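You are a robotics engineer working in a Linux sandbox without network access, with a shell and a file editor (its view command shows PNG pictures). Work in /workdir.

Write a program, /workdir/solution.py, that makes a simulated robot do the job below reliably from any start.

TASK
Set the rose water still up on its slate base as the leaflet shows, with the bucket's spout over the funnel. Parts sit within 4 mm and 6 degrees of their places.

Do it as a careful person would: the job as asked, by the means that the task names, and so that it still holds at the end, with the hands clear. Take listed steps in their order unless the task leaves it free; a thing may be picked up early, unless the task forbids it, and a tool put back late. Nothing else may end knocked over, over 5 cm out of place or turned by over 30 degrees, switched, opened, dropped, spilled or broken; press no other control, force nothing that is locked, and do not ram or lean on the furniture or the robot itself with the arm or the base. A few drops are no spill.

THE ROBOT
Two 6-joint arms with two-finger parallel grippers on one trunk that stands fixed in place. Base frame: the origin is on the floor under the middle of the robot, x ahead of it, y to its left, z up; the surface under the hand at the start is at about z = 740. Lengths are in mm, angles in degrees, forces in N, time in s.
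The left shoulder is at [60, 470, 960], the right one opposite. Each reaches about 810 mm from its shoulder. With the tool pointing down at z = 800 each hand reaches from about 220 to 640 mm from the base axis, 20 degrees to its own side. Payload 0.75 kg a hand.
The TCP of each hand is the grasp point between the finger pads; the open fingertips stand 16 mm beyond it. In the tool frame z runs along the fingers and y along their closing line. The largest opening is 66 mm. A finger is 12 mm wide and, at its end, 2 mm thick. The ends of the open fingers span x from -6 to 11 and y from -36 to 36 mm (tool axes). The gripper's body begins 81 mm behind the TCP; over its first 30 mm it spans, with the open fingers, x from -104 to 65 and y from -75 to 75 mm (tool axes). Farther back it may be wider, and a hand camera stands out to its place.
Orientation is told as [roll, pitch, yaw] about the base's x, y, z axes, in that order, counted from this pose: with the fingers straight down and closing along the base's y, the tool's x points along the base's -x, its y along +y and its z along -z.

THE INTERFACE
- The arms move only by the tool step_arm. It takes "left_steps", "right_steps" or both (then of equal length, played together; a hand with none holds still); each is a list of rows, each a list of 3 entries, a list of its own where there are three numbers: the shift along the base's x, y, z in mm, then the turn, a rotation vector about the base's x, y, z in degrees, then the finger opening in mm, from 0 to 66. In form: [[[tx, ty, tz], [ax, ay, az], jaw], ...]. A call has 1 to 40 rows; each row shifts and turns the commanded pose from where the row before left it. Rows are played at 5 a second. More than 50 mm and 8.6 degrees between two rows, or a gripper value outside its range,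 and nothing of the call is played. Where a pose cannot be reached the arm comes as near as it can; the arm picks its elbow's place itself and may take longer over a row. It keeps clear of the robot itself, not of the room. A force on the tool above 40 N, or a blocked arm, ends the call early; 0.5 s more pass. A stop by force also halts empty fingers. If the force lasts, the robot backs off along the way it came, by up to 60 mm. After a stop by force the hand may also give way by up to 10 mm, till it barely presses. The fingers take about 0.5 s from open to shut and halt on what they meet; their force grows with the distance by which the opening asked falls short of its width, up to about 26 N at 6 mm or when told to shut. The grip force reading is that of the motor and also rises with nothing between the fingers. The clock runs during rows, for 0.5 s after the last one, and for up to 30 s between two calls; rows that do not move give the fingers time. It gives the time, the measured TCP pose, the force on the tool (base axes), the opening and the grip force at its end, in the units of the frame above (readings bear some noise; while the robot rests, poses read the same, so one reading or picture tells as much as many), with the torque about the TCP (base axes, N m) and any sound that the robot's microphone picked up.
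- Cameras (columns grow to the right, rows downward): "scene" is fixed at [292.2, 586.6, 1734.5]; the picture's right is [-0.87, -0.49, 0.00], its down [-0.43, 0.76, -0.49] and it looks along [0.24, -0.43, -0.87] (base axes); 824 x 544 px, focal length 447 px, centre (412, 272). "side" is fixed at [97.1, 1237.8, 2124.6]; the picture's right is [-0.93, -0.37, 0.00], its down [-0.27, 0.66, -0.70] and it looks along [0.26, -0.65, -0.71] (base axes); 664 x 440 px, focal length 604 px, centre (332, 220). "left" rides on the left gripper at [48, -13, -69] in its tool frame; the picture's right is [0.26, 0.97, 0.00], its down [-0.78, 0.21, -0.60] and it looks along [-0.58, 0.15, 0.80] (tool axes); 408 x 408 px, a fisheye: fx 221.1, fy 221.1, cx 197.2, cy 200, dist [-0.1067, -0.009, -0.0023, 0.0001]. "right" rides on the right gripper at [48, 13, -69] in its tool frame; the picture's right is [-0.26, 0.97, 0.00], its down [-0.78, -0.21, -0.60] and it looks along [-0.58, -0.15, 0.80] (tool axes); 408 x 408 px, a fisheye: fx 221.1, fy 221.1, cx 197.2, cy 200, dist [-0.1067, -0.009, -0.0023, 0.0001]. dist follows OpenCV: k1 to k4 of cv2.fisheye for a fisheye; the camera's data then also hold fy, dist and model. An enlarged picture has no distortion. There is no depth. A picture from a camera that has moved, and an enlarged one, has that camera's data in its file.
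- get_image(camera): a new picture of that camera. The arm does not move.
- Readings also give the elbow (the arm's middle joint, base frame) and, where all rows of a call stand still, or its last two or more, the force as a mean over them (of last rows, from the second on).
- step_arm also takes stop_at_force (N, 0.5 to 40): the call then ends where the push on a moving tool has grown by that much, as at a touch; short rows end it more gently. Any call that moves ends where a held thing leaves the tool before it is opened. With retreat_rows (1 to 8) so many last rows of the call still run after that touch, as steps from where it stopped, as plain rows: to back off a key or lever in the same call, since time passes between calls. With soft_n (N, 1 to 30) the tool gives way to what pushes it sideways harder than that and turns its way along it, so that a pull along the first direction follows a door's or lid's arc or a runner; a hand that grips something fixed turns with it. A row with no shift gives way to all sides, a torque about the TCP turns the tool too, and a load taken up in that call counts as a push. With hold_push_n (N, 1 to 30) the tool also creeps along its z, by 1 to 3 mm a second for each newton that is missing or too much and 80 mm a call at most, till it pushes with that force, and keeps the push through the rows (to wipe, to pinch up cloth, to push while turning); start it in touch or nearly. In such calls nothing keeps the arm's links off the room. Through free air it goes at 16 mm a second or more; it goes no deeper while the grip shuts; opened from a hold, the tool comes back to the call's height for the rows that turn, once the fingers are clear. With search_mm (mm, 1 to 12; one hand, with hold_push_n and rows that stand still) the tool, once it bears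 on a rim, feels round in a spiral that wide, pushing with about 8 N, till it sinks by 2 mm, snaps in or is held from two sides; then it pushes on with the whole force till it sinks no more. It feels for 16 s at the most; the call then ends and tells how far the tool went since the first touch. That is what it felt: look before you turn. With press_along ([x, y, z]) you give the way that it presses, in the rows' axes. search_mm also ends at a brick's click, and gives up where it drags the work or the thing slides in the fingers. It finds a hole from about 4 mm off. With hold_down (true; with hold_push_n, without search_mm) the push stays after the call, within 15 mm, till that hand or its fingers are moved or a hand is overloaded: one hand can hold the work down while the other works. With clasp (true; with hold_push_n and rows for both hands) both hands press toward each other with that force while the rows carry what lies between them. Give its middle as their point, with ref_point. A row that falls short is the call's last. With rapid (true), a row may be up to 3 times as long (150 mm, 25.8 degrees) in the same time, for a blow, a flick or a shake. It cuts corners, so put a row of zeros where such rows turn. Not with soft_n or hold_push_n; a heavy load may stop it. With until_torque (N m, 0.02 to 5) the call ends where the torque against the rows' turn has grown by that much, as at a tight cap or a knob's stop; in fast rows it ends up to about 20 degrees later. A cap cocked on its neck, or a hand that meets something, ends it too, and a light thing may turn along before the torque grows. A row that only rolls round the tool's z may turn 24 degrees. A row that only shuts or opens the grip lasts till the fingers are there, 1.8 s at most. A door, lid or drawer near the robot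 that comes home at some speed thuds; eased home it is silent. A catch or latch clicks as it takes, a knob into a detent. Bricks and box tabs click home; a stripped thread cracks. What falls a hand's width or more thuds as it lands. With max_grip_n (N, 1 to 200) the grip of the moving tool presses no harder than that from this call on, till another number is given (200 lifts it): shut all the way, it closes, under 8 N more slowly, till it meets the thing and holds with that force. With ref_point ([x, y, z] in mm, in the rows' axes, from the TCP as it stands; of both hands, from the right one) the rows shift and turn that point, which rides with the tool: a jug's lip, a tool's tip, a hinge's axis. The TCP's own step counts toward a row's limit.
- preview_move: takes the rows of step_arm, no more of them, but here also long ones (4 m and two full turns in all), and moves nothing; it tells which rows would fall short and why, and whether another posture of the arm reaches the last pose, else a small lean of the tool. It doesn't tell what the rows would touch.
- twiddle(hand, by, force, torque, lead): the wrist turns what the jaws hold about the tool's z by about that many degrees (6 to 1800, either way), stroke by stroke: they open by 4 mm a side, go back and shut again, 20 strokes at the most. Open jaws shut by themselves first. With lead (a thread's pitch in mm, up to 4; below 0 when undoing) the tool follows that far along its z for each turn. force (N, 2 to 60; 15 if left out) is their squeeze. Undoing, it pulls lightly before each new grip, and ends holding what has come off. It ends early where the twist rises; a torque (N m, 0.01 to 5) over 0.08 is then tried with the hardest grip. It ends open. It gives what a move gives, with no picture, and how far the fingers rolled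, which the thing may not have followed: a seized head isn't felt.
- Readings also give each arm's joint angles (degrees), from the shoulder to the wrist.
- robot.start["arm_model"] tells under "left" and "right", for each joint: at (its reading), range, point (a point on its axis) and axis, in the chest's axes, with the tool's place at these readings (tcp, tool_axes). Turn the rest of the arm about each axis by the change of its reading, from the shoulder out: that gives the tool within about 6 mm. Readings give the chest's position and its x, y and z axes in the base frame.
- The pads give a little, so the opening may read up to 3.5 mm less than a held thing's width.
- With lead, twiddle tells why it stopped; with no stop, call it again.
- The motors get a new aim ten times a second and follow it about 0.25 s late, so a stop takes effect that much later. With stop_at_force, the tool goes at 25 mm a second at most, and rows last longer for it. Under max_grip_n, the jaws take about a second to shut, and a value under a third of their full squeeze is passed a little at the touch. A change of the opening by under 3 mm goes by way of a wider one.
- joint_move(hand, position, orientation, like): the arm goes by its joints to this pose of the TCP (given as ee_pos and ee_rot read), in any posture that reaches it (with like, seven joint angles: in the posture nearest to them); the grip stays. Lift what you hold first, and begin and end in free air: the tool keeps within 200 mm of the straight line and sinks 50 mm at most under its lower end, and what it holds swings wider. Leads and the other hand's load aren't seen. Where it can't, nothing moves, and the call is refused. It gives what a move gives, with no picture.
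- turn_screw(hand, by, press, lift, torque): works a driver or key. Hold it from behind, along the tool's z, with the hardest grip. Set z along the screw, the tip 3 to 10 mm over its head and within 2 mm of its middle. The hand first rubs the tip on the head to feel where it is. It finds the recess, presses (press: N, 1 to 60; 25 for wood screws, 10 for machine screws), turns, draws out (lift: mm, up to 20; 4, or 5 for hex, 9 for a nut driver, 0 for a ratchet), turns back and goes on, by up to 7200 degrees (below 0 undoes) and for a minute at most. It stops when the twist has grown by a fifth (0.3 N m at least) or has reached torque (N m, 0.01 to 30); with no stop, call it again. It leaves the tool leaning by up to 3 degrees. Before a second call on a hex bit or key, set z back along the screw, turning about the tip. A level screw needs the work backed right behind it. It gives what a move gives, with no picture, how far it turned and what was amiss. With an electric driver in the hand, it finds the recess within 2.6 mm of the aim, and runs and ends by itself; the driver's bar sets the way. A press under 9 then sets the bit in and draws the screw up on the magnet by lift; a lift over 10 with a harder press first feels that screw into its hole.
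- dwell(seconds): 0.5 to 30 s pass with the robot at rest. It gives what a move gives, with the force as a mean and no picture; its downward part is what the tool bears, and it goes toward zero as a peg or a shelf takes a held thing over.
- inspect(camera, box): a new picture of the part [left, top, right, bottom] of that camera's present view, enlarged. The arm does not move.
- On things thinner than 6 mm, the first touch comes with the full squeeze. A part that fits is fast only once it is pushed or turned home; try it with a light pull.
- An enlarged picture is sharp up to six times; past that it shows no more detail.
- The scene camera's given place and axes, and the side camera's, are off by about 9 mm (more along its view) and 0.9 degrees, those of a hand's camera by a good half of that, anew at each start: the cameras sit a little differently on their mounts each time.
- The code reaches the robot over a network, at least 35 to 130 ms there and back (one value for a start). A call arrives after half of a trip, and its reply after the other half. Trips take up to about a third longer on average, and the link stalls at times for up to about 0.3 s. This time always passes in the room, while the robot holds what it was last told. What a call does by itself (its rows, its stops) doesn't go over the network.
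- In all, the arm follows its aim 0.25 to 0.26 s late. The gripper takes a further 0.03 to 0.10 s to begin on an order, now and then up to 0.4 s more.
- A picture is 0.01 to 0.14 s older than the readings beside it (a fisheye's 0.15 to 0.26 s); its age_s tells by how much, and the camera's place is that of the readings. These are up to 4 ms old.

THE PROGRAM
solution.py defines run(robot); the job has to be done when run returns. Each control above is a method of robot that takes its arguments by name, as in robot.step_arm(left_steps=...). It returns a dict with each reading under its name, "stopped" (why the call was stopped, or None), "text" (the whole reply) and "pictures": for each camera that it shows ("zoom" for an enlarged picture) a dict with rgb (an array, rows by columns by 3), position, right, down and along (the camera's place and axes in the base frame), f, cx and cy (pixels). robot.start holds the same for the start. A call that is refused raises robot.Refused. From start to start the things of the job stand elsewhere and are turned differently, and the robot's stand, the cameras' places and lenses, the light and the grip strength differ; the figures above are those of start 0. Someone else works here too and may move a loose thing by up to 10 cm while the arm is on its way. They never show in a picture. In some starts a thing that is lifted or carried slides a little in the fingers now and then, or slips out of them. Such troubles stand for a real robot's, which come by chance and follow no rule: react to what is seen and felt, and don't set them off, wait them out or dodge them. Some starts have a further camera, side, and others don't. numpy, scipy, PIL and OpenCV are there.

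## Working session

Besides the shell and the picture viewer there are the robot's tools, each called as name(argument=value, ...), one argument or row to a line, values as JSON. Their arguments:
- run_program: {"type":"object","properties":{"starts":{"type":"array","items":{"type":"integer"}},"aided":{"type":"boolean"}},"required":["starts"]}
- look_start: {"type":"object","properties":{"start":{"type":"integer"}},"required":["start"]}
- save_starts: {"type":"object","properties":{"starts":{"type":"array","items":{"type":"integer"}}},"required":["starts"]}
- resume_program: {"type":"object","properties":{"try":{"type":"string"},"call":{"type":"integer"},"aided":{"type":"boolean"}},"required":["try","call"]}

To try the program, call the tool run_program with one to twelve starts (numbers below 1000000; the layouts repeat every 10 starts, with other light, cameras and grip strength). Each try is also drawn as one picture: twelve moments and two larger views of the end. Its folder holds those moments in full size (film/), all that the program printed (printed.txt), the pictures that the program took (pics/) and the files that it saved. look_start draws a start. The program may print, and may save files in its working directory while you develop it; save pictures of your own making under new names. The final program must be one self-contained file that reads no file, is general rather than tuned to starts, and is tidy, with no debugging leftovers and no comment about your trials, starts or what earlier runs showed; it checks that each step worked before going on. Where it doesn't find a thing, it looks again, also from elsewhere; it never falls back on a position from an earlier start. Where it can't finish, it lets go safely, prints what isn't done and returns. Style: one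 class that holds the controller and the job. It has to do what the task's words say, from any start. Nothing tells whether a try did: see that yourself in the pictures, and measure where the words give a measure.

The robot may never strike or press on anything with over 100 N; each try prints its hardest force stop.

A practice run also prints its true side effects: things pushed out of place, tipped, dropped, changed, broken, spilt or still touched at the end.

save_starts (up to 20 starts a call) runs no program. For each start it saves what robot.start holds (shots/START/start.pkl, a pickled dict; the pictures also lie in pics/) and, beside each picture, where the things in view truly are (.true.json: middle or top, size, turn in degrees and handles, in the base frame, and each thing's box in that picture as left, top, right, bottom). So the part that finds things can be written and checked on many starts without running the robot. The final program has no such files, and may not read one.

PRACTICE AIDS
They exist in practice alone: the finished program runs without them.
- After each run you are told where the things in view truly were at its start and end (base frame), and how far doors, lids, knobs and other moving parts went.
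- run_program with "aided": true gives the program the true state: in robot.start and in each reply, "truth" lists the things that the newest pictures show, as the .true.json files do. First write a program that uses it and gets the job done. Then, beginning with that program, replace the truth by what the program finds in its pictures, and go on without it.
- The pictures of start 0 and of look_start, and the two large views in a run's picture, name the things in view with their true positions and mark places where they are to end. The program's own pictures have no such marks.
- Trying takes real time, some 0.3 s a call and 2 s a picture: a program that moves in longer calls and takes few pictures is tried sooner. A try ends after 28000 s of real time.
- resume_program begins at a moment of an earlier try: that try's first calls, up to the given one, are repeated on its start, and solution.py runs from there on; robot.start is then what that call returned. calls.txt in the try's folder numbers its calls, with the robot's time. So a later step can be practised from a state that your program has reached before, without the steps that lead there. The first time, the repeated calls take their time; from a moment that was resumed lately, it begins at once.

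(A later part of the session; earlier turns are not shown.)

run_program(
  starts=[211,212,213,214,215,216],
)

```text
start 211: the program ran to its end; ended at 1112 s after 754 calls; force stops 0; side effects: none; picture: runs/034_start211/film.png
truly, at the start (base frame, mm): slate still base middle [653.0, -107.0, 757.0], turned -6.0 degrees; spirit burner middle [505.0, 17.0, 752.0], turned 65.0 degrees; brass wick holder middle [355.0, 283.0, 762.0], turned 48.0 degrees; black pot stand middle [362.0, 435.0, 768.0], turned 126.0 degrees; copper pot middle [388.0, 2.0, 779.0], turned -19.0 degrees; sieve plate middle [453.0, 230.0, 762.0], turned -90.0 degrees; copper column middle [498.0, 460.0, 766.0], turned -1.0 degrees; rose petal basket middle [622.0, 62.0, 769.0], turned -111.0 degrees; onion dome middle [690.0, 349.0, 764.0], turned 112.0 degrees; rose water bottle middle [410.0, -359.0, 795.0], turned 128.0 degrees; drip funnel middle [703.0, -313.0, 761.0], turned 69.0 degrees; wooden pillar middle [772.0, -396.0, 808.0], turned -139.0 degrees; cooling bucket middle [522.0, -327.0, 790.0], turned -21.0 degrees; cooling coil middle [317.0, -374.0, 786.0], turned 104.0 degrees; arched steam pipe middle [417.0, -492.0, 768.0], turned 129.0 degrees; cooler parts board middle [490.0, -385.0, 752.0], turned -90.0 degrees
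truly, at the end (base frame, mm): slate still base middle [653.0, -107.0, 757.0], turned -6.0 degrees; spirit burner middle [561.0, -99.0, 770.0], turned 37.0 degrees; brass wick holder middle [561.0, -99.0, 784.0], turned -112.0 degrees; black pot stand middle [562.0, -99.0, 786.0], turned -37.0 degrees; copper pot middle [563.0, -99.0, 841.0], turned -44.0 degrees; sieve plate middle [563.0, -98.0, 877.0], turned 104.0 degrees; copper column middle [563.0, -98.0, 904.0], turned -167.0 degrees; rose petal basket middle [563.0, -99.0, 923.0], turned -134.0 degrees; onion dome middle [563.0, -98.0, 959.0], turned 83.0 degrees; rose water bottle middle [752.0, -117.0, 804.0], turned 25.0 degrees; drip funnel middle [752.0, -118.0, 851.0], turned 49.0 degrees; wooden pillar middle [682.0, -110.0, 826.0], turned -59.0 degrees; cooling bucket middle [704.0, -112.0, 924.0], turned -5.0 degrees; cooling coil middle [682.0, -110.0, 943.0], turned -121.0 degrees; arched steam pipe middle [623.0, -104.0, 1002.0], turned -6.0 degrees
survey 70s cpu 17 []
toppled sieve 115 [437.  156.  761.3] True tilt 126
toppled funnel 90 [ 335.9 -129.8  757.1] True tilt 49
cannot topple funnel 180
the right arm stopped in row 10 (right hand): the held thing left the tool; the commanded pose is now the measured one
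the right arm stopped in row 10 (right hand): the held thing left the tool; the commanded pose is now the measured one
The still is set up.
end 845s cpu 122 calls 754 seated 14

start 212: the program ran to its end; ended at 1108 s after 750 calls; force stops 0; side effects: none; picture: runs/034_start212/film.png
truly, at the start (base frame, mm): slate still base middle [537.0, -17.0, 757.0], turned 85.0 degrees; spirit burner middle [355.0, -149.0, 752.0], turned 59.0 degrees; brass wick holder middle [607.0, 277.0, 753.0], turned -34.0 degrees; black pot stand middle [284.0, 412.0, 773.0], turned 30.0 degrees; copper pot middle [425.0, 230.0, 788.0], turned -90.0 degrees; sieve plate middle [306.0, 120.0, 753.0], turned -49.0 degrees; copper column middle [581.0, 459.0, 776.0], turned 148.0 degrees; rose petal basket middle [379.0, 436.0, 774.0], turned -164.0 degrees; onion dome middle [639.0, 208.0, 769.0], turned -76.0 degrees; rose water bottle middle [433.0, -340.0, 795.0], turned 12.0 degrees; drip funnel middle [304.0, -291.0, 770.0], turned -115.0 degrees; wooden pillar middle [579.0, -393.0, 817.0], turned 150.0 degrees; cooling bucket middle [313.0, -529.0, 764.0], turned -172.0 degrees; cooling coil middle [567.0, -511.0, 786.0], turned 112.0 degrees; arched steam pipe middle [367.0, -2.0, 764.0], turned -144.0 degrees; boiler parts board middle [440.0, 295.0, 748.0], turned -90.0 degrees
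truly, at the end (base frame, mm): slate still base middle [537.0, -17.0, 757.0], turned 85.0 degrees; spirit burner middle [528.0, -108.0, 770.0], turned 47.0 degrees; brass wick holder middle [529.0, -108.0, 784.0], turned -125.0 degrees; black pot stand middle [528.0, -109.0, 786.0], turned 138.0 degrees; copper pot middle [528.0, -109.0, 841.0], turned -23.0 degrees; sieve plate middle [529.0, -109.0, 877.0], turned -86.0 degrees; copper column middle [528.0, -109.0, 904.0], turned 160.0 degrees; rose petal basket middle [529.0, -110.0, 923.0], turned 28.0 degrees; onion dome middle [529.0, -109.0, 959.0], turned -64.0 degrees; rose water bottle middle [547.0, 82.0, 804.0], turned -71.0 degrees; drip funnel middle [547.0, 82.0, 851.0], turned 73.0 degrees; wooden pillar middle [540.0, 11.0, 826.0], turned 86.0 degrees; cooling bucket middle [541.0, 34.0, 925.0], turned 85.0 degrees; cooling coil middle [540.0, 11.0, 943.0], turned 57.0 degrees; arched steam pipe middle [534.0, -49.0, 1002.0], turned -95.0 degrees; boiler parts board middle [440.0, 295.0, 748.0], turned -90.0 degrees
survey 106s cpu 29 []
toppled basket 105 [450.  -73.8 762.9] True tilt 94
the pot is not where it was
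cannot topple pot 180
the basket needs another grip
the fingers did not close squarely on the basket
the basket needs another grip
the basket is not where it was
the basket is not where it was
the right arm stopped in row 7 (right hand): the held thing left the tool; the commanded pose is now the measured one
the right arm stopped in row 9 (right hand): the held thing left the tool; the commanded pose is now the measured one
The still is set up.
end 851s cpu 136 calls 750 seated 14

start 213: the program ran to its end; ended at 1008 s after 613 calls; force stops 0; side effects: none; picture: runs/034_start213/film.png
truly, at the start (base frame, mm): slate still base middle [513.0, -120.0, 757.0], turned -89.0 degrees; spirit burner middle [399.0, -165.0, 752.0], turned 167.0 degrees; brass wick holder middle [432.0, 212.0, 762.0], turned -114.0 degrees; black pot stand middle [400.0, 340.0, 775.0], turned -112.0 degrees; copper pot middle [451.0, 108.0, 788.0], turned -94.0 degrees; sieve plate middle [382.0, -42.0, 753.0], turned -56.0 degrees; copper column middle [547.0, 419.0, 766.0], turned 177.0 degrees; rose petal basket middle [584.0, 156.0, 778.0], turned 80.0 degrees; onion dome middle [492.0, 208.0, 780.0], turned -5.0 degrees; rose water bottle middle [743.0, -533.0, 786.0], turned 180.0 degrees; drip funnel middle [354.0, -346.0, 770.0], turned -73.0 degrees; wooden pillar middle [593.0, -629.0, 764.0], turned -7.0 degrees; cooling bucket middle [419.0, -542.0, 792.0], turned 141.0 degrees; cooling coil middle [374.0, -243.0, 786.0], turned 157.0 degrees; arched steam pipe middle [733.0, -263.0, 764.0], turned -130.0 degrees; cooler parts board middle [479.0, -437.0, 752.0], turned -88.0 degrees
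truly, at the end (base frame, mm): slate still base middle [513.0, -120.0, 757.0], turned -89.0 degrees; spirit burner middle [512.0, -29.0, 770.0], turned 172.0 degrees; brass wick holder middle [512.0, -29.0, 784.0], turned -9.0 degrees; black pot stand middle [512.0, -29.0, 786.0], turned 114.0 degrees; copper pot middle [512.0, -30.0, 841.0], turned -111.0 degrees; sieve plate middle [513.0, -31.0, 877.0], turned -41.0 degrees; copper column middle [513.0, -30.0, 904.0], turned 4.0 degrees; rose petal basket middle [513.0, -31.0, 923.0], turned 8.0 degrees; onion dome middle [512.0, -30.0, 959.0], turned -2.0 degrees; rose water bottle middle [515.0, -221.0, 804.0], turned -150.0 degrees; drip funnel middle [515.0, -220.0, 851.0], turned -64.0 degrees; wooden pillar middle [515.0, -149.0, 826.0], turned -23.0 degrees; cooling bucket middle [515.0, -172.0, 924.0], turned -89.0 degrees; cooling coil middle [515.0, -149.0, 943.0], turned -62.0 degrees; arched steam pipe middle [514.0, -90.0, 1002.0], turned -89.0 degrees; cooler parts board middle [479.0, -437.0, 752.0], turned -88.0 degrees
survey 71s cpu 17 []
toppled stand 90 [348.5  18.9 769. ] True tilt 90
toppled stand 180 [649.3 -56.9 768.4] True tilt 179
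toppled dome 100 [532.  239.2 773.5] True tilt 122
The still is set up.
end 709s cpu 95 calls 613 seated 14

start 214: the program ran to its end; ended at 949 s after 586 calls; force stops 0; side effects: none; picture: runs/034_start214/film.png
truly, at the start (base frame, mm): slate still base middle [510.0, -70.0, 757.0], turned -90.0 degrees; spirit burner middle [663.0, -89.0, 752.0], turned -23.0 degrees; brass wick holder middle [428.0, 112.0, 753.0], turned -100.0 degrees; black pot stand middle [331.0, 305.0, 774.0], turned -36.0 degrees; copper pot middle [504.0, 261.0, 788.0], turned 27.0 degrees; sieve plate middle [383.0, 60.0, 753.0], turned -9.0 degrees; copper column middle [493.0, 365.0, 785.0], turned 81.0 degrees; rose petal basket middle [376.0, 459.0, 769.0], turned -95.0 degrees; onion dome middle [617.0, 267.0, 780.0], turned -41.0 degrees; rose water bottle middle [453.0, -265.0, 795.0], turned -62.0 degrees; drip funnel middle [471.0, -381.0, 770.0], turned -116.0 degrees; wooden pillar middle [624.0, -596.0, 764.0], turned -1.0 degrees; cooling bucket middle [712.0, -288.0, 764.0], turned 70.0 degrees; cooling coil middle [349.0, -34.0, 786.0], turned 91.0 degrees; arched steam pipe middle [406.0, -108.0, 764.0], turned -98.0 degrees; boiler parts board middle [490.0, 245.0, 748.0], turned -90.0 degrees
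truly, at the end (base frame, mm): slate still base middle [510.0, -70.0, 757.0], turned -90.0 degrees; spirit burner middle [510.0, 21.0, 770.0], turned 19.0 degrees; brass wick holder middle [510.0, 21.0, 784.0], turned -95.0 degrees; black pot stand middle [510.0, 22.0, 786.0], turned 96.0 degrees; copper pot middle [509.0, 22.0, 841.0], turned -16.0 degrees; sieve plate middle [510.0, 23.0, 877.0], turned -11.0 degrees; copper column middle [510.0, 22.0, 904.0], turned 179.0 degrees; rose petal basket middle [510.0, 21.0, 923.0], turned -16.0 degrees; onion dome middle [510.0, 23.0, 959.0], turned -63.0 degrees; rose water bottle middle [510.0, -170.0, 804.0], turned -52.0 degrees; drip funnel middle [510.0, -170.0, 851.0], turned 102.0 degrees; wooden pillar middle [510.0, -98.0, 826.0], turned 52.0 degrees; cooling bucket middle [510.0, -121.0, 924.0], turned -90.0 degrees; cooling coil middle [510.0, -97.0, 943.0], turned 65.0 degrees; arched steam pipe middle [510.0, -37.0, 1002.0], turned -90.0 degrees
survey 93s cpu 24 []
toppled funnel 90 [ 657.6 -173.   753.6] True tilt 62
cannot topple funnel 180
toppled basket 105 [439.5 182.8 771.5] True tilt 91
The still is set up.
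end 719s cpu 107 calls 586 seated 14

start 215: the program ran to its end; ended at 952 s after 594 calls; force stops 0; side effects: none; picture: runs/034_start215/film.png
truly, at the start (base frame, mm): slate still base middle [450.0, -104.0, 757.0], turned 4.0 degrees; spirit burner middle [343.0, 241.0, 761.0], turned 29.0 degrees; brass wick holder middle [351.0, 362.0, 748.0], turned -68.0 degrees; black pot stand middle [560.0, 151.0, 777.0], turned -65.0 degrees; copper pot middle [425.0, 130.0, 788.0], turned -90.0 degrees; sieve plate middle [477.0, 277.0, 762.0], turned 0.0 degrees; copper column middle [415.0, 427.0, 776.0], turned 115.0 degrees; rose petal basket middle [369.0, 20.0, 769.0], turned -63.0 degrees; onion dome middle [517.0, 34.0, 771.0], turned -6.0 degrees; rose water bottle middle [523.0, -502.0, 795.0], turned 60.0 degrees; drip funnel middle [624.0, -633.0, 761.0], turned 39.0 degrees; wooden pillar middle [370.0, -642.0, 808.0], turned 123.0 degrees; cooling bucket middle [338.0, -424.0, 790.0], turned 54.0 degrees; cooling coil middle [472.0, -245.0, 786.0], turned 121.0 degrees; arched steam pipe middle [329.0, -243.0, 764.0], turned -39.0 degrees; cooler parts board middle [440.0, -435.0, 752.0], turned -90.0 degrees
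truly, at the end (base frame, mm): slate still base middle [450.0, -104.0, 757.0], turned 4.0 degrees; spirit burner middle [359.0, -110.0, 770.0], turned 143.0 degrees; brass wick holder middle [359.0, -110.0, 784.0], turned 178.0 degrees; black pot stand middle [359.0, -110.0, 786.0], turned -34.0 degrees; copper pot middle [359.0, -110.0, 841.0], turned -122.0 degrees; sieve plate middle [359.0, -110.0, 877.0], turned 16.0 degrees; copper column middle [360.0, -110.0, 904.0], turned -170.0 degrees; rose petal basket middle [360.0, -109.0, 923.0], turned -76.0 degrees; onion dome middle [360.0, -110.0, 959.0], turned -45.0 degrees; rose water bottle middle [550.0, -98.0, 804.0], turned 109.0 degrees; drip funnel middle [550.0, -98.0, 851.0], turned 85.0 degrees; wooden pillar middle [478.0, -102.0, 826.0], turned -173.0 degrees; cooling bucket middle [501.0, -101.0, 924.0], turned 4.0 degrees; cooling coil middle [478.0, -103.0, 943.0], turned 117.0 degrees; arched steam pipe middle [419.0, -107.0, 1002.0], turned 4.0 degrees; cooler parts board middle [440.0, -435.0, 752.0], turned -90.0 degrees
survey 90s cpu 24 []
toppled sieve 115 [526.5 239.4 762.4] True tilt 123
toppled stand 90 [531.8 139.8 778.1] True tilt 90
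the stand is not where it was
the wick holder is not where it was
the stand needs another grip
The still is set up.
end 713s cpu 117 calls 594 seated 14

start 216: the program ran to its end; ended at 1195 s after 726 calls; force stops 0; side effects: none; picture: runs/034_start216/film.png
truly, at the start (base frame, mm): slate still base middle [583.0, -78.0, 757.0], turned 173.0 degrees; spirit burner middle [555.0, 208.0, 761.0], turned 158.0 degrees; brass wick holder middle [310.0, 66.0, 753.0], turned 124.0 degrees; black pot stand middle [479.0, 487.0, 768.0], turned 60.0 degrees; copper pot middle [524.0, 353.0, 788.0], turned -73.0 degrees; sieve plate middle [307.0, 482.0, 753.0], turned 29.0 degrees; copper column middle [503.0, 52.0, 776.0], turned -11.0 degrees; rose petal basket middle [329.0, 335.0, 778.0], turned 13.0 degrees; onion dome middle [580.0, 61.0, 771.0], turned -3.0 degrees; rose water bottle middle [333.0, -113.0, 786.0], turned -47.0 degrees; drip funnel middle [306.0, -458.0, 753.0], turned 108.0 degrees; wooden pillar middle [637.0, -265.0, 808.0], turned -57.0 degrees; cooling bucket middle [443.0, -217.0, 790.0], turned -2.0 degrees; cooling coil middle [665.0, -375.0, 786.0], turned 80.0 degrees; arched steam pipe middle [318.0, -317.0, 768.0], turned -37.0 degrees; boiler parts board middle [440.0, 295.0, 748.0], turned -90.0 degrees
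truly, at the end (base frame, mm): slate still base middle [583.0, -78.0, 757.0], turned 173.0 degrees; spirit burner middle [675.0, -89.0, 770.0], turned 84.0 degrees; brass wick holder middle [675.0, -89.0, 784.0], turned 95.0 degrees; black pot stand middle [674.0, -90.0, 786.0], turned 0.0 degrees; copper pot middle [674.0, -89.0, 841.0], turned 134.0 degrees; sieve plate middle [674.0, -89.0, 877.0], turned -119.0 degrees; copper column middle [674.0, -89.0, 904.0], turned -26.0 degrees; rose petal basket middle [675.0, -89.0, 923.0], turned -88.0 degrees; onion dome middle [675.0, -88.0, 959.0], turned -29.0 degrees; rose water bottle middle [485.0, -66.0, 804.0], turned -30.0 degrees; drip funnel middle [485.0, -66.0, 851.0], turned -2.0 degrees; wooden pillar middle [556.0, -75.0, 826.0], turned -36.0 degrees; cooling bucket middle [533.0, -72.0, 924.0], turned 173.0 degrees; cooling coil middle [556.0, -75.0, 943.0], turned 126.0 degrees; arched steam pipe middle [616.0, -82.0, 1002.0], turned 174.0 degrees; cooler parts board middle [434.0, -322.0, 752.0], turned -91.0 degrees
survey 85s cpu 17 []
toppled pot 90 [322.9 -53.8 779.1] True tilt 0
cannot topple pot 180
toppled burner 90 [369.7  96.9 759.2] True tilt 91
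toppled burner 180 [450.2 239.8 761.1] True tilt 179
the right arm stopped in row 19 (right hand): the held thing left the tool; the commanded pose is now the measured one
The still is set up.
end 867s cpu 139 calls 726 seated 14
```

```bash
cd /workdir; grep -n "TROUBLE\|CHECKPOINT\|PICK\|planned\|found" runs/034_start212/log.txt | cut -c1-170 | sed -n 18,120p
```

```text
54:  74/ 25 >> found dome L2 [646.2 210.9 769.1] tilt 88 q0.57 -> True 0.55
107: 114/ 34 >> PICK basket left width 45 tilt 60 cost 2.4 at [383.6 438.6 774. ] q [ -21.2   42.4   97.3   25.2   82.8 -146.8]
135: 156/ 38 >> found basket L1 [449.3 -74.9 762.4] tilt 94 q0.68 -> True 0.57
140: 179/ 49 >> PICK pot left width 52 tilt 45 cost 0.0 at [430.2 230.9 788.1] q [-19.7  47.7  71.8 -29.8  94.3 138.4]
144: 185/ 50 >> TROUBLE the pot is not where it was
150: 194/ 52 >> found pot L0 [429.8 307.5 788.1] tilt 0 q0.68 -> True 0.80
153: 217/ 64 >> CHECKPOINT burner call 108
155: 228/ 69 planned burner ('burner', None)
157: 228/ 69 >> PICK burner right width 38 tilt 15 cost 2.4 at [ 361.3 -149.9  752. ] q [ 48.6  28.5 112.2  -2.5  23.9  -4.2]
190: 252/ 71 >> CHECKPOINT wick call 133
192: 256/ 73 planned wick holder ('wick holder', None)
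194: 256/ 73 >> PICK wick holder left width 16 tilt 50 cost 5.4 at [612.2 278.1 753.5] q [ -34.8   53.1   76.6   69.1   51.7 -111.1]
231: 284/ 74 >> CHECKPOINT stand call 160
233: 285/ 74 planned stand ('stand', None)
235: 285/ 74 >> PICK stand left width 58 tilt -60 cost 0.0 at [289.7 412.8 773.3] q [ -6.4  33.9 111.7  -7.3  85.    0.5]
274: 314/ 76 >> CHECKPOINT pot call 187
276: 316/ 77 planned pot ('pot', None)
278: 316/ 77 >> PICK pot left width 52 tilt 60 cost 0.0 at [430.4 306.7 788.1] q [ -5.1  48.1  81.2 -39.6  98.  142.9]
314: 343/ 79 >> CHECKPOINT sieve call 214
316: 345/ 79 planned sieve ('sieve', None)
318: 345/ 79 >> PICK sieve right width 12 tilt 30 cost 1.2 at [312.  119.2 753.6] q [68.3 53.7 64.8  0.  31.  -6.7]
354: 370/ 81 >> CHECKPOINT column call 241
356: 372/ 81 planned column ('column', None)
358: 372/ 81 >> PICK column left width 52 tilt 60 cost 0.0 at [587.7 460.6 776. ] q [ 17.3  51.7  78.  -62.   74.2 125.9]
398: 402/ 83 >> CHECKPOINT basket call 269
400: 405/ 84 planned basket ('basket', None)
402: 405/ 84 >> PICK basket right width 12 tilt 75 cost 4.2 at [448.8 -75.6 762.9] q [ 35.8  41.  103.9 101.1  24.9 -22.1]
406: 410/ 85 >> TROUBLE the basket needs another grip
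421: 418/ 85 >> CHECKPOINT basket2 call 287
423: 421/ 87 planned basket ('basket', None)
425: 421/ 87 >> PICK basket right width 12 tilt 75 cost 4.2 at [449.3 -76.3 762.6] q [ 35.6  41.  104.  100.6  24.6 -21.9]
435: 429/ 87 >> TROUBLE the fingers did not close squarely on the basket
452: 439/ 88 >> CHECKPOINT basket3 call 313
454: 441/ 89 planned basket ('basket', None)
456: 441/ 89 >> PICK basket right width 12 tilt 75 cost 4.2 at [450.  -76.1 762.4] q [ 35.5  41.2 103.8 100.3  25.1 -21.6]
461: 446/ 89 >> TROUBLE the basket needs another grip
476: 455/ 90 >> CHECKPOINT basket4 call 332
478: 457/ 92 planned basket ('basket', None)
480: 457/ 92 >> PICK basket right width 12 tilt 75 cost 4.2 at [450.9 -76.3 763. ] q [ 35.4  41.1 103.3  98.1  25.  -20.7]
484: 461/ 92 >> TROUBLE the basket is not where it was
499: 469/ 93 >> CHECKPOINT basket5 call 350
508: 474/ 94 >> found basket L0 [437.8 -62.9 775. ] tilt 26 q0.49 -> True 0.47
509: 474/ 94 planned basket ('basket', None)
510: 474/ 94 >> PICK basket right width 12 tilt 30 cost 1.2 at [437.5 -63.  775. ] q [ 55.5  37.1  89.4 -28.1  30.7  -7.8]
514: 476/ 94 >> TROUBLE the basket is not where it was
529: 484/ 95 >> CHECKPOINT basket6 call 374
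538: 490/ 97 >> found basket L2 [411.4 -38.2 762.7] tilt 157 q0.45 -> False 0.45
543: 495/ 98 >> found basket L1 [435.6 -59.3 760. ] tilt 115 q0.51 -> True 0.55
544: 495/ 98 planned basket ('basket', None)
545: 495/ 98 >> PICK basket left width 12 tilt -75 cost 2.4 at [434.1 -59.5 762.3] q [-56.6  51.9  67.9   5.9  36.1  -6.7]
583: 524/100 >> CHECKPOINT dome call 412
585: 526/100 planned dome ('dome', None)
587: 526/100 >> PICK dome left width 58 tilt 105 cost 2.4 at [646.6 208.4 769.2] q [-22.9  56.7  55.7  -7.6  47.7 -15.8]
623: 554/102 >> CHECKPOINT bottle call 439
624: 555/102 planned bottle ('bottle', None)
626: 555/102 >> PICK bottle right width 17.6 tilt 45 cost 1.2 at [ 441.  -343.4  795. ] q [   4.5   38.    87.7   27.9   87.3 -141.4]
659: 581/103 >> CHECKPOINT funnel call 463
660: 582/103 planned funnel ('funnel', None)
662: 582/103 >> PICK funnel right width 44 tilt -45 cost 0.0 at [ 311.4 -294.7  770.6] q [34.8 40.7 95.6  0.5 87.9  5.6]
699: 607/105 >> CHECKPOINT pillar call 488
700: 608/106 planned pillar ('pillar', None)
702: 608/106 >> PICK pillar right width 52 tilt 45 cost 0.0 at [ 588.  -396.6  817.1] q [  -4.4   52.7   50.3   36.1   96.3 -115.7]
716: 618/106 >> TROUBLE the right arm stopped in row 7 (right hand): the held thing left the tool; the commanded pose is now the measured one
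718: 619/107 >> TROUBLE the pillar left the fingers
738: 631/108 >> CHECKPOINT pillar2 call 518
748: 637/109 >> found pillar L0 [ 580.2 -398.5  817.1] tilt 0 q0.81 -> True 0.82
749: 637/109 planned pillar ('pillar', None)
750: 637/109 >> PICK pillar right width 52 tilt 45 cost 0.0 at [ 580.1 -398.4  817.2] q [  -5.8   32.    89.1   47.7   59.8 -105.5]
795: 669/113 >> CHECKPOINT bucket call 556
798: 674/115 planned bucket ('bucket', array([ 390., -100.,  740.]))
800: 674/115 >> PICK bucket right width 58 tilt 60 cost 1.2 at [ 319.6 -531.7  765.2] q [-32.3  22.7 130.9  36.   47.1  12.4]
821: 695/116 >> CHECKPOINT bucket2 call 578
824: 697/116 planned bucket ('bucket', None)
826: 697/116 >> PICK bucket left width 58 tilt 45 cost 0.0 at [ 412.6 -101.1  781.7] q [-53.2  52.2  65.1 -46.9  36.9  72.9]
880: 737/120 >> CHECKPOINT coil call 624
881: 738/121 planned coil ('coil', None)
883: 738/121 >> PICK coil right width 19 tilt 45 cost 0.0 at [ 575.4 -514.6  786.5] q [ -17.6   54.7   57.    34.6   91.8 -123.9]
928: 778/126 >> CHECKPOINT pipe call 656
931: 780/126 planned pipe ('pipe', None)
933: 780/126 >> PICK pipe right width 12 tilt 120 cost 0.0 at [374.   -4.4 763. ] q [ 72.   49.4  75.8 -55.   54.4  57.1]
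942: 788/127 >> TROUBLE the right arm stopped in row 9 (right hand): the held thing left the tool; the commanded pose is now the measured one
944: 789/127 >> TROUBLE the pipe left the fingers
969: 801/128 >> CHECKPOINT pipe2 call 691
977: 806/130 >> found pipe L1 [368.    7.4 746.1] tilt 90 q0.62 -> True 0.68
979: 808/131 planned pipe ('pipe', None)
981: 808/131 >> PICK pipe right width 12 tilt 90 cost 2.3 at [368.3   7.5 745.8] q [57.9 57.5 54.3 -4.2 67.2 19.5]
```

```bash
cd /workdir; grep -n "TROUBLE\|PICK" runs/034_start211/log.txt | cut -c1-130; grep -n "TROUBLE\|PICK" runs/034_start216/log.txt | cut -c1-130 | grep -B1 TROUBLE
```

```text
94:  86/ 27 >> PICK sieve left width 12 tilt -55 cost 5.4 at [456.8 221.5 762.6] q [-49.   36.  120.7 113.1  46.3  28.5]
127: 135/ 32 >> PICK funnel right width 44 tilt 45 cost 0.0 at [ 704.  -326.4  761.5] q [  7.8  53.5  69.1  52.5  24.5 -71.1]
170: 204/ 54 >> PICK burner right width 38 tilt 30 cost 2.4 at [507.2   7.  752.1] q [ 44.2  58.5  55.4  18.4  38.7 -34.5]
212: 234/ 60 >> PICK wick holder left width 16 tilt 30 cost 0.0 at [358.3 275.8 762.5] q [ -42.    38.1   97.6   20.9   74.7 -154.
238: 259/ 61 >> PICK wick holder right width 16 tilt 15 cost 2.4 at [ 349.1 -100.3  753.5] q [ 52.3  32.7 103.    2.7  28.4   3.1]
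278: 285/ 64 >> PICK stand left width 58 tilt 60 cost 4.2 at [365.9 427.9 768.1] q [ -29.3   43.4   99.4   36.8   93.2 -155.6]
320: 317/ 66 >> PICK pot right width 52 tilt 30 cost 0.0 at [388.6  -6.6 779.1] q [55.5 36.8 88.3  0.7 24.  -0.8]
367: 355/ 76 >> PICK sieve left width 45.6 tilt 75 cost 2.4 at [435.1 156.  761.4] q [-55.5  40.4 107.2  90.2  45.7  45.7]
399: 384/ 77 >> PICK sieve right width 12 tilt 30 cost 1.2 at [444.5   4.7 753.5] q [51.  49.  74.4  5.7 25.8 -9.3]
441: 414/ 80 >> PICK column left width 52 tilt 60 cost 1.2 at [501.9 452.6 766.5] q [ 10.2  48.7  77.1 -23.7  80.3 -68.7]
485: 446/ 81 >> PICK basket left width 12 tilt 75 cost 2.4 at [622.6  51.8 769. ] q [ -46.2   63.5   65.1  120.3   41.3 -131.9]
533: 485/ 85 >> PICK dome left width 58 tilt 150 cost 2.4 at [692.5 339.3 764.6] q [-11.9  53.9  64.3   3.   33.7 -24.2]
556: 505/ 86 >> PICK dome right width 58 tilt -90 cost 2.4 at [429.4  -0.6 764.7] q [53.5 47.  78.5 -6.2 22.4  9.9]
598: 535/ 88 >> PICK bottle right width 17.6 tilt 60 cost 3.0 at [ 406.4 -370.3  795.1] q [  -3.6   41.1   92.6   39.8   93.3 -147
670: 584/ 92 >> PICK funnel right width 44 tilt 75 cost 0.0 at [401.1 -75.6 753.7] q [ 47.   48.4  71.7  15.6  58.4 -91.8]
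710: 612/ 94 >> PICK pillar right width 52 tilt 60 cost 0.0 at [ 771.7 -410.1  808. ] q [ 13.6  53.6  58.6 -68.4  28.7  83. ]
774: 656/ 99 >> PICK bucket right width 58 tilt 75 cost 0.0 at [ 571.6 -396.5  790.6] q [ -11.6   43.1  108.4  100.3   66.5 -151.2
837: 697/104 >> PICK coil right width 19 tilt 60 cost 0.0 at [ 315.6 -384.7  786.6] q [  -7.5   31.   117.3   38.8   82.9 -157.8]
846: 706/104 >> TROUBLE the right arm stopped in row 10 (right hand): the held thing left the tool; the commanded pose is now the 
848: 706/104 >> TROUBLE the coil left the fingers
884: 727/107 >> PICK coil right width 19 tilt -60 cost 0.0 at [ 310.2 -396.1  786.7] q [ 32.8  38.5 102.  -17.5  96.7 -12.6]
893: 734/107 >> TROUBLE the right arm stopped in row 10 (right hand): the held thing left the tool; the commanded pose is now the 
894: 734/107 >> TROUBLE the coil left the fingers
930: 752/110 >> PICK coil right width 19 tilt 60 cost 0.0 at [ 314.  -396.4  786.7] q [ 45.4  31.7 115.8 -35.6  84.8 158.9]
984: 795/115 >> PICK pipe right width 12 tilt 120 cost 0.0 at [ 414.9 -505.   767.4] q [  -6.5   47.6   80.5    4.9   95.  -130.3]
216: 277/ 76 >> PICK burner right width 38 tilt -45 cost 2.4 at [369.6  99.1 759.4] q [ 65.5  50.7  78.  -55.9  16.3  71.2]
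229: 291/ 76 >> TROUBLE the right arm stopped in row 19 (right hand): the held thing left the tool; the commanded pose is now the 
231: 292/ 76 >> TROUBLE the burner left the fingers
```

```bash
cd /workdir; cat src/b_things.py | sed -n 20,149p; grep -n "two_ended" src/*.py; sed -n '/def check_ends/,/^    def [a-z_]*(self.*$/p' src/e_scene.py | head -40
```

```text
    return shift((0, 0, height)), width


def end_to_end(length):
    """The two ways to pinch a short thing by its ends."""
    return [(frame(turn(EX * angle * DEG), EZ * length / 2), length) for angle in (90, -90)]


class Kind:
    """What is known of a thing before it is seen.

    `on` names what it stands in when it is in place, and the point of that where each of its `feet` lies
    then; `depth` is how far it sinks in there. It looks the same after 1/`fold` of a turn about its axis
    (0: after any turn), and that turn matters to the hand and the job only if it is `keyed`. Its first
    `core` solids, if any, look the same after more turns than that; the others are its detail. It is
    `two_ended` if it looks much the same upside down. Its measures hold to within `rough`.
    """

    def __init__(self, name, solids, grips=(), on=None, depth=0, feet=((0, 0, 0),), fold=0, core=0,
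                 keyed=False, two_ended=False, step=1.5, rough=.15, **looks):
        self.name, self.grips, self.on, self.depth, self.feet = name, grips, on, depth, np.array(feet, float)
        self.turns = SPINS[::AZIMUTHS // fold] if keyed else SPINS
        self.fold, self.keyed, self.rough, self.shape = fold, keyed, rough, Shape(solids, step, **looks)
        self.core = Shape(solids[:core], step) if core else self.shape
        self.detail = Shape(solids[core:], step) if core and keyed else None
        self.core_fold = fold if not core else 0 if isinstance(solids[0], Lathe) else 2
        self.flip = frame(turn(EX * np.pi), 2 * self.shape.centre) if two_ended else None
        self.slender = isinstance(solids[0], Tube)
        self.skin = thin_out(self.shape.point, 9)
        foot = solids[0].grid[1, 0, 0] * isinstance(solids[0], Lathe)
        self.broad_footed, self.safe_lean = foot > 10, np.arctan2(foot, self.shape.centre[2]) - 12 * DEG

    @lru_cache(64)
    def rests(self, level):
        """Poses on a flat: upright (level 0), lying as it can by itself (1), or propped up anyhow (2)."""
        if level and not self.on:
            return []
        tilts = [0] if level == 0 else np.array([22, 45, 68, 90, 115, 180]) * DEG
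        if level == 1:
            angles = np.arange(10, 151) * DEG
            heights = np.max((self.core.centre - self.core.point)[:, 1:] @ [np.sin(angles), np.cos(angles)], 0)
            tilts = [angles[k] for k in range(12, len(angles) - 12) if heights[k] <= heights[k - 12:k + 13].min()]
        poses = []
        for tilt in tilts:
            span = 2 * np.pi / (1 if tilt % np.pi else self.core_fold or np.inf)
            step = np.clip(10 / self.core.radius, 6 * DEG, 20 * DEG)
            for yaw in np.linspace(0, span, max(1, round(span / step)), endpoint=False):
                rotation = about("ZX", [yaw, tilt])
                lowest = np.min(self.core.point @ rotation[2])
                if rotation[0] @ self.shape.front <= 0:
                    poses.append(frame(rotation, np.r_[-rotation[:2] @ self.core.centre, -lowest]))
        return poses


def list_kinds():
    """The furniture of the job, then the parts in the leaflet's order."""
    def board(name, holders):
        return Kind(name, [box((-125, 125), (-145, 145), (0, BOARD), BEECH)]
                    + [ring(a, b, BOARD, top, x, y) for a, b, top, x, y in holders], fold=1, core=1, step=3, rough=.8)

    posts = [box((24.5, 28.6), (-5, 5), (11, 45), None, frame(turn(EZ * k * 60 * DEG))) for k in range(6)]
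    bend, ends = np.linspace(0, np.pi / 2, 8), (-PIPE_HALF, PIPE_HALF)
    leg = [(PIPE_HALF, 15)] + list(zip(PIPE_HALF - 18.4 * (1 - np.cos(bend)), PIPE_ARCH - 18.4 * (1 - np.sin(bend))))
    tip = [(0, 0), (3.7, 0), (4.9, 1.8), (4.9, 15), (0, 15)]
    along_x, leaning = turn(EY * 90 * DEG), frame(turn(EX * 60 * DEG), (0, 0, 1.5))
    panels = (((-197, 198), (7.5, 268.5)), ((-197, 198), (94, 181.5)), ((-131, -65), (7.5, 268.5)),
              ((1, 67), (94, 268.5)), ((105, 194), (26, 65)))
    return [
        Kind("slate", [box((-150, 150), (-65, 65), (0, 17.7), GREY), ring(29.65, 33.15, 18, 28, -92),
                       ring(19.7, 23.2, 18, 23, -92), ring(22.5, 26, 18, 34, 28, colour=BRASS),
                       ring(22.75, 26.25, 18, 28, 100)], fold=1),
        board("boiler board", [(6, 10.5, 17, 18, -109)]),
        board("cooler board", [(19, 23, 17, -75, 85), (6, 10.5, 17, -104, -89), (6, 10.5, 17, 16, -89),
                               (6, 10.5, 25, 90, -88)]),
        Kind("leaflet", [box((-206, 206), (3, 185), (0, 3)), box((-206, 206), (0, 300), (-3, 0), GREY, leaning)]
             + [box(xs, ys, (-1, .3), None, leaning) for xs, ys in panels],
             fold=1, step=4, rough=6, clarity=.8, front=leaning[:3, 2]),
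        Kind("burner", [Lathe([(0, 0), (17.6, 0), (19, 2), (19, 20), (15, 24), (7.2, 24), (6.2, 22.3), (6.2, 10),
                               (0, 10)], GREY)],
             [upright(17, 38), upright(19.5, 38), upright(12, 38), *end_to_end(24)], {"slate": (-92, 0, 18)}, 5),
        Kind("wick holder", [Lathe([(0, 0), (3.9, 0), (5.4, 2.5), (5.4, 11.2), (8, 11.2), (8, 21.5), (7.4, 22.3),
                                    (3.3, 22.3), (3.3, 25.3), (2.6, 27), (0, 27)], BRASS)],
             [upright(17.5, 16), upright(21, 16), *end_to_end(27)], {"burner": (0, 0, 12.8)}, 11.2, step=.8),
        Kind("stand", [Lathe([(24.5, 0), (27.5, 0), (29, 2), (29, 12), (24.5, 12)]),
                       Lathe([(23.1, 44), (29, 44), (29, 56), (24.5, 56), (23.1, 54)], GREY)] + posts,
             [upright(50, 58), upright(7, 58)], {"slate": (-92, 0, 18)}, 10, fold=6, two_ended=True, clarity=.8),
        Kind("pot", [Lathe([(0, 0), (21.2, 0), (22.5, 2), (22.5, 11.7), (32, 11.7), (40.8, 19.3), (44, 32.5),
                            (41.1, 46.8), (33.2, 56.8), (26, 62), (26, 78), (24.7, 78), (23.4, 75.4), (23.4, 62.3),
                            (20, 62.3), (20, 60), (0, 30)], COPPER)],
             [upright(71, 52), upright(75, 52), upright(4, 45)], {"stand": (0, 0, 44.3)}, 11.7),
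        Kind("sieve", [Lathe([(0, 0), (21.9, 0), (22.8, 1.5), (22.8, 3), (3, 3), (3, 16), (6, 16), (6, 25.7),
                              (4.7, 27), (0, 27)], COPPER)],
             [upright(21.5, 12), upright(25, 12), upright(2, 45.6)], {"pot": (0, 0, 62)}, 16,
             paint=[ring(0, 6, 17, 27, 0, 0, BRASS)]),
        Kind("column", [Lathe([(21.1, 0), (21.3, 0), (22.5, 2), (22.5, 11.8), (26, 11.8), (26.3, 14), (26.3, 69),
                               (26, 72), (24.7, 72), (23.4, 70), (23.4, 27.5), (21.1, 27.5)], COPPER)],
             [upright(61, 52), upright(42, 52)], {"pot": (0, 0, 66.2)}, 11.8, two_ended=True),
        Kind("basket", [Lathe([(0, 0), (20.6, 0), (22.5, 2.6), (22.5, 28.2), (0, 28.2)], (.37, .315, .315)),
                        Lathe([(0, 28), (3, 28), (3, 47), (6, 47), (6, 56.8), (5.1, 58), (0, 58)])],
             [upright(52.5, 12), upright(56, 12), upright(18, 45)], {"column": (0, 0, 26.2)}, 45.8, clarity=.8,
             paint=[ring(0, 6, 48, 58, 0, 0, STEEL), ring(7, 19, 28, 28.2, 0, 0, PETALS)]),
        Kind("dome", [Lathe([(20, 0), (21.3, 0), (22.5, 1.8), (22.5, 11.9), (26, 11.9), (28.7, 19.2), (29, 27.3),
                             (25.2, 36.7), (18.4, 42.8), (9.5, 50), (9.5, 62), (7.5, 62), (5.6, 59.6), (5.6, 45),
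                             (20, 30)], COPPER)],
             [upright(56.5, 19), upright(60, 19), upright(24, 58)], {"column": (0, 0, 60.1)}, 11.9),
        Kind("bottle", [Lathe([(0, 0), (18.7, 0), (22, 2.4), (22, 60.2), (19.2, 70.2), (8.8, 78.5), (8.8, 92),
                               (6.1, 92), (6.1, 70), (0, 70)]), ring(21, 22.25, 16, 56, 0, colour=PINK)],
             [upright(85.5, 17.6), upright(89.5, 17.6), upright(50, 44)], {"slate": (100, 0, 18)}, 10),
        Kind("funnel", [Lathe([(0, 0), (4, 0), (5.4, 3.3), (5.4, 16.3), (22, 34), (22, 43), (20.4, 43), (20.4, 34.5),
                               (2.7, 17.2), (0, 17.2)], GREY)],
             [upright(38.5, 44), upright(8, 10.8)], {"bottle": (0, 0, 72)}, 20),
        Kind("pillar", [Lathe([(0, 0), (20.6, 0), (21.8, 1.8), (21.8, 22.6), (15.9, 33.9), (15.9, 112.4), (26, 124.2),
                               (26, 136), (19.7, 136), (18.3, 134.4), (18.3, 127), (0, 127)], WALNUT)],
             [upright(130, 52), upright(100, 31.8), upright(72, 31.8)], {"slate": (28, 0, 18)}, 16,
             two_ended=True),
        Kind("bucket", [Lathe([(0, 0), (16, 0), (17.5, 2), (17.5, 10.2), (29, 10.2), (29, 78), (29.6, 78.8),
                               (29.6, 82), (29, 83), (27.1, 83), (27.1, 12), (0, 12)], COPPER),
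                        Tube([(34, 19.1), (62.2, 16.35), (69.5, 13.15), (72.2, 6.5)], 3.35),
                        Tube([(28, 19.7), (34, 19.1)], 4.4)],
             [upright(70, 58), upright(48, 58)], {"pillar": (0, 0, 125.3)}, 10.7, fold=1, core=1, keyed=True),
        Kind("coil", [Lathe([(0, 0), (23.6, 0), (25.5, 2.4), (25.5, 3.9), (24.8, 4), (24.8, 57), (21.2, 61),
                             (18.3, 56), (18.3, 5), (0, 5)], COPPER),
                      Lathe([(0, 66.4), (4, 66.4), (9.5, 75.8), (9.5, 93), (7.4, 93), (5.4, 90.2), (5.4, 82),
                             (0, 82)], BRASS)],
             [upright(86, 19), upright(90.5, 19), upright(38, 49.6)], {"bucket": (0, 0, 14.2)}, 68.8,
             clarity=.85, vague=(52, 70)),
        Kind("pipe", [Tube([(-x, z) for x, z in leg] + leg[::-1], 5.9, COPPER)] + [Lathe(tip, x=x) for x in ends],
             [(frame(along_x, (0, 0, PIPE_ARCH)), 12)] + [(shift((x, 0, 21)), 12) for x in ends],
             {"dome": (0, 0, 51), "coil": (0, 0, 82.5)}, 11.5, [(x, 0, 0) for x in ends], fold=2, keyed=True),
    ]
src/b_things.py:35:    `two_ended` if it looks much the same upside down. Its measures hold to within `rough`.
src/b_things.py:39:                 keyed=False, two_ended=False, step=1.5, rough=.15, **looks):
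src/b_things.py:46:        self.flip = frame(turn(EX * np.pi), 2 * self.shape.centre) if two_ended else None
src/b_things.py:105:             [upright(50, 58), upright(7, 58)], {"slate": (-92, 0, 18)}, 10, fold=6, two_ended=True, clarity=.8),
src/b_things.py:116:             [upright(61, 52), upright(42, 52)], {"pot": (0, 0, 66.2)}, 11.8, two_ended=True),
src/b_things.py:134:             two_ended=True),
    def check_ends(self, picture, thing, fit):
        """Turns a thing end for end if it fits clearly better so."""
        other = fit_near(picture, thing.shape, fit.pose @ thing.kind.flip, spread(2, 2), self.screen_of(picture, thing))
        if other.quality > max(fit.quality + .08, GOOD_FIND):
            thing.put(picture.camera.pose @ other.pose, spread(2, 2), picture.camera)

    def find_fingers(self, picture, arm):
```

```bash
cd /workdir; sed -n '398,406p;425,436p;480,484p;538,552p' runs/034_start212/log.txt | cut -c1-220; cat dev/pm.py
```

```text
 402/ 83 >> CHECKPOINT basket call 269
 403/ 83   0270_scene  | dome + q0.59 s1.00 x1 d0.1
 405/ 84 planned basket ('basket', None)
 405/ 84   0271_scene  | slate + q0.66 s0.26 x2 d0.0 | basket + q0.62 s1.00 x0 d0.0 | bottle + q0.68 s1.00 x0 d0.0 | funnel + q0.81 s1.00 x0 d0.0 | pillar + q0.82 s1.00 x0 d0.0 | bucket + q0.64 s0.99 x0 d0.0 | coil + q0.
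 405/ 84 >> PICK basket right width 12 tilt 75 cost 4.2 at [448.8 -75.6 762.9] q [ 35.8  41.  103.9 101.1  24.9 -22.1]
 407/ 84 #272 l rows 28 pos [ 302.3  380.2 1036.8] F [ 2.3 -0.9  1. ] w 66.1  
 409/ 85 #273 r rows 27 pos [ 437.  -117.   852.8] F [-2.9 -1.5  2.1] w 23.5  
 410/ 85   0274_right  | basket + q0.37 s1.00 x5 d0.9
 410/ 85 >> TROUBLE the basket needs another grip
 421/ 87 >> PICK basket right width 12 tilt 75 cost 4.2 at [449.3 -76.3 762.6] q [ 35.6  41.  104.  100.6  24.6 -21.9]
 423/ 87 #290 r rows 27 pos [ 439.6 -120.1  852.3] F [-3.9 -1.5  0.9] w 23.5  
 424/ 87   0291_right  | basket - q0.31 s1.00
 425/ 87 #293 r rows 12 pos [ 441.4 -103.3  790.9] F [-2.3 -2.1  2.5] w 23.5  
 425/ 87   0292_right  | basket + q0.35 s1.00 x4 d0.1
 426/ 87 #295 r rows 9 pos [443.9 -96.8 773.8] F [-0.6 -1.2  2.2] w 23.5  
 427/ 87 #296 r rows 5 pos [441.7 -97.5 772.2] F [-0.9  0.4  0.1] w 23.5  
 428/ 87 #297 r rows 7 pos [441.3 -95.1 760.2] F [-2.1 -2.4  1.6] w 23.5  
 429/ 87 #298 r rows 8 pos [438.3 -90.1 760.6] F [-3.3 -1.4  2.5] w 0.1  
 429/ 87   0294_right  | basket + q0.38 s0.95 x2 d0.6 | slate + q0.58 s0.07 x25 d0.1
 429/ 87 >> TROUBLE the fingers did not close squarely on the basket
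 429/ 87 #299 r rows 4 pos [439.4 -89.9 761. ] F [-1.7 -1.4  1.9] w 14.3  
 457/ 92 >> PICK basket right width 12 tilt 75 cost 4.2 at [450.9 -76.3 763. ] q [ 35.4  41.1 103.3  98.1  25.  -20.7]
 460/ 92 #335 r rows 27 pos [ 440.8 -119.1  853.4] F [-2.8 -0.8  2.7] w 24.3  
 461/ 92   0336_right  | basket - q0.32 s1.00
 461/ 92   0337_right  | basket - q0.32 s1.00
 461/ 92 >> TROUBLE the basket is not where it was
 490/ 97 >> found basket L2 [411.4 -38.2 762.7] tilt 157 q0.45 -> False 0.45
 493/ 98 #384 r rows 24 pos [ 460.  -235.9  993.7] F [-4.2 -0.3 -1. ] w 66.0  
 493/ 98   0383_side  | slate + q0.72 s0.78 x0 d0.0 | boiler  + q0.72 s0.41 x3 d0.0 | cooler  + q0.64 s0.64 x1 d0.1 | leaflet + q0.80 s0.17 x1 d0.1 | burner + q0.66 s0.17 x0 d0.0 | stand ? q0.52 s0.50 x33 d0.0 | pot + q0
 495/ 98   0385_right  | slate + q0.52 s0.50 x1 d0.0 | cooler  + q0.60 s0.46 x2 d0.1 | leaflet + q0.46 s0.54 x1 d0.1 | stand + q0.49 s0.37 x7 d0.0 | pot + q0.62 s0.49 x2 d0.0 | sieve ? q0.00 s0.00 | column + q0.66 s0.70 
 495/ 98   0386_right  | basket + q0.55 s0.62 x22 d2.8
 495/ 98 >> found basket L1 [435.6 -59.3 760. ] tilt 115 q0.51 -> True 0.55
 495/ 98 planned basket ('basket', None)
 495/ 98 >> PICK basket left width 12 tilt -75 cost 2.4 at [434.1 -59.5 762.3] q [-56.6  51.9  67.9   5.9  36.1  -6.7]
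 496/ 98 #387 r rows 24 pos [ 115.  -215.9 1038.3] F [1.5 3.  1.6] w 66.0  
 498/ 98 #388 l rows 24 pos [384.3  -4.1 853.1] F [-2.5  3.4  0.1] w 27.9  
 499/ 99 #390 l rows 12 pos [402.4 -27.2 805.1] F [-4.8  6.6  0.5] w 27.9  
 500/ 99   0389_left  | basket + q0.75 s0.95 x51 d4.1 | slate ? q0.77 s0.05
 500/ 99 #392 l rows 7 pos [405.5 -32.4 785.9] F [-3.5  5.3  2. ] w 27.9  
 501/ 99 #393 l rows 7 pos [408.4 -34.9 773.2] F [-3.8  7.6  1.4] w 27.9  
 504/ 99 #394 l rows 8 pos [409.4 -37.1 772.8] F [ 2.1 -2.1  1.3] w 10.8  
# pm.py RUN:n ... -> montage of overlays
import sys,glob,cv2,numpy as np
ims=[]
for a in sys.argv[1:]:
    run,n=a.split(':'); f=glob.glob(f'/workdir/runs/{run}/ov/{int(n):04d}_*')[0]
    im=cv2.imread(f); k=480/max(im.shape[:2]); im=cv2.resize(im,None,fx=k,fy=k); c=np.zeros((480,480,3),'u1'); c[:im.shape[0],:im.shape[1]]=im[:480,:480]
    cv2.putText(c,a[9:],(5,22),0,.7,(0,255,255),2); ims.append(c)
while len(ims)%4: ims.append(ims[0]*0)
cv2.imwrite('/workdir/view/a.png',np.vstack([np.hstack(ims[i:i+4]) for i in range(0,len(ims),4)]))
```

```bash
cd /workdir; r=034_start212; python dev/pm.py $r:271 $r:274 $r:292 $r:294 $r:336 $r:386 $r:389 $r:391; grep -n "check_ends" -B22 -A3 src/e_scene.py | sed -n 1,50p; grep -n "GOOD_F" src/[a-e]*.py | head; grep -n "def confirm" -A12 src/*.py
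```

```text
256-            self.note_resting(thing)
257-        return True
258-
259-    def track(self, picture, thing, slack=2.0, bar=GOOD_FIT):
260-        """Looks for a thing about where it is believed: True if seen, False if not, None if that cannot be told."""
261-        guess, jacobian = self.relative(thing, thing.shape, picture.camera)
262-        radius = thing.shape.radius
263-        least, small = min(.14, 10 / radius), radius * picture.f < 18 * apply(guess, thing.shape.centre)[2]
264-        if small or picture.shows(apply(guess, thing.kind.skin)).mean() < least:
265-            return None
266-        leeway = 1.5 * jacobian @ self.belief.covariance @ jacobian.T + spread(slack, min(slack, 100 * slack / radius))
267-        fit = fit_near(picture, thing.shape, guess, leeway, self.screen_of(picture, thing))
268-        seen = fit.share > least and fit.quality > bar + .25 * max(0, .6 - fit.share)
269-        seen = seen and self.take_in(thing, picture, fit) and not self.is_sunk(thing)
270-        if fit.share > .4 and (thing.seated or thing.name == "slate"):
271-            self.misses[picture.camera] += .25 * ((not seen) - self.misses[picture.camera])
272-        if not seen:
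273-            return False if fit.share > .6 else None
274-        thing.evidence[picture.camera] = max(thing.evidence[picture.camera], fit.quality)
275-        if thing.kind.detail:
276-            self.check_turn(picture, thing, fit.pose)
277-        if thing.kind.flip is not None and thing.parent is None and picture.camera.parent and fit.share > .7:
278:            self.check_ends(picture, thing, fit)
279-        return True
280-
281-    def check_turn(self, picture, thing, pose):
282-        """Turns a thing about its axis if its detail is seen elsewhere than it is believed."""
283-        hidden, spins = self.screen_of(picture, thing), turns_about_z(np.arange(0, 360, 3))
284-        if detail_seen(picture, thing.kind, pose, hidden) > .1:
285-            thing.turn_seen = True
286-        else:
287-            scores = [detail_seen(picture, thing.kind, turned, hidden) for turned in pose @ spins]
288-            if max(scores) > .16:
289-                thing.put(thing.pose @ spins[np.argmax(scores)], spread(2, 3), picture.camera, thing.parent)
290-
291:    def check_ends(self, picture, thing, fit):
292-        """Turns a thing end for end if it fits clearly better so."""
293-        other = fit_near(picture, thing.shape, fit.pose @ thing.kind.flip, spread(2, 2), self.screen_of(picture, thing))
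294-        if other.quality > max(fit.quality + .08, GOOD_FIND):
src/e_scene.py:6:GOOD_FIT, GOOD_FIND, SURE_FIND, GOOD_HUE = .33, .5, .68, .085
src/e_scene.py:259:    def track(self, picture, thing, slack=2.0, bar=GOOD_FIT):
src/e_scene.py:294:        if other.quality > max(fit.quality + .08, GOOD_FIND):
src/e_scene.py:304:        if fit.quality > GOOD_FIT:
src/e_scene.py:306:        return fit.quality > GOOD_FIT
src/e_scene.py:316:                pose = fit.pose if fit.quality > GOOD_FIT else pose
src/e_scene.py:368:            if fit.quality > GOOD_FIT and fit.share > .45 and fit.pose[:3, 2] @ (view @ rest)[:3, 2] > np.cos(32 * DEG):
src/c_estimate.py:106:    def confirm(self, there):
src/c_estimate.py-107-        """Takes in whether a close look has left the thing where it was believed."""
src/c_estimate.py-108-        self.denials += [] if there else [self.centre]
src/c_estimate.py-109-        self.known = bool(there)
src/c_estimate.py-110-
src/c_estimate.py-111-    def hand_to(self, parent, covariance):
src/c_estimate.py-112-        """Leaves the thing where it is and lets it ride with another parent, or with none."""
src/c_estimate.py-113-        pose, centre = self.pose, self.centre
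src/c_estimate.py-114-        rows, back = self.jacobian(centre), np.linalg.inv(self.own(centre))
src/c_estimate.py-115-        self.parent, self.local = parent, inverse(parent.pose) @ pose if parent else pose
src/c_estimate.py-116-        self.belief.redefine(self.slot, back @ (rows - self.inherited(centre)), back @ covariance @ back.T)
src/c_estimate.py-117-
src/c_estimate.py-118-    def loosen(self, covariance):
```

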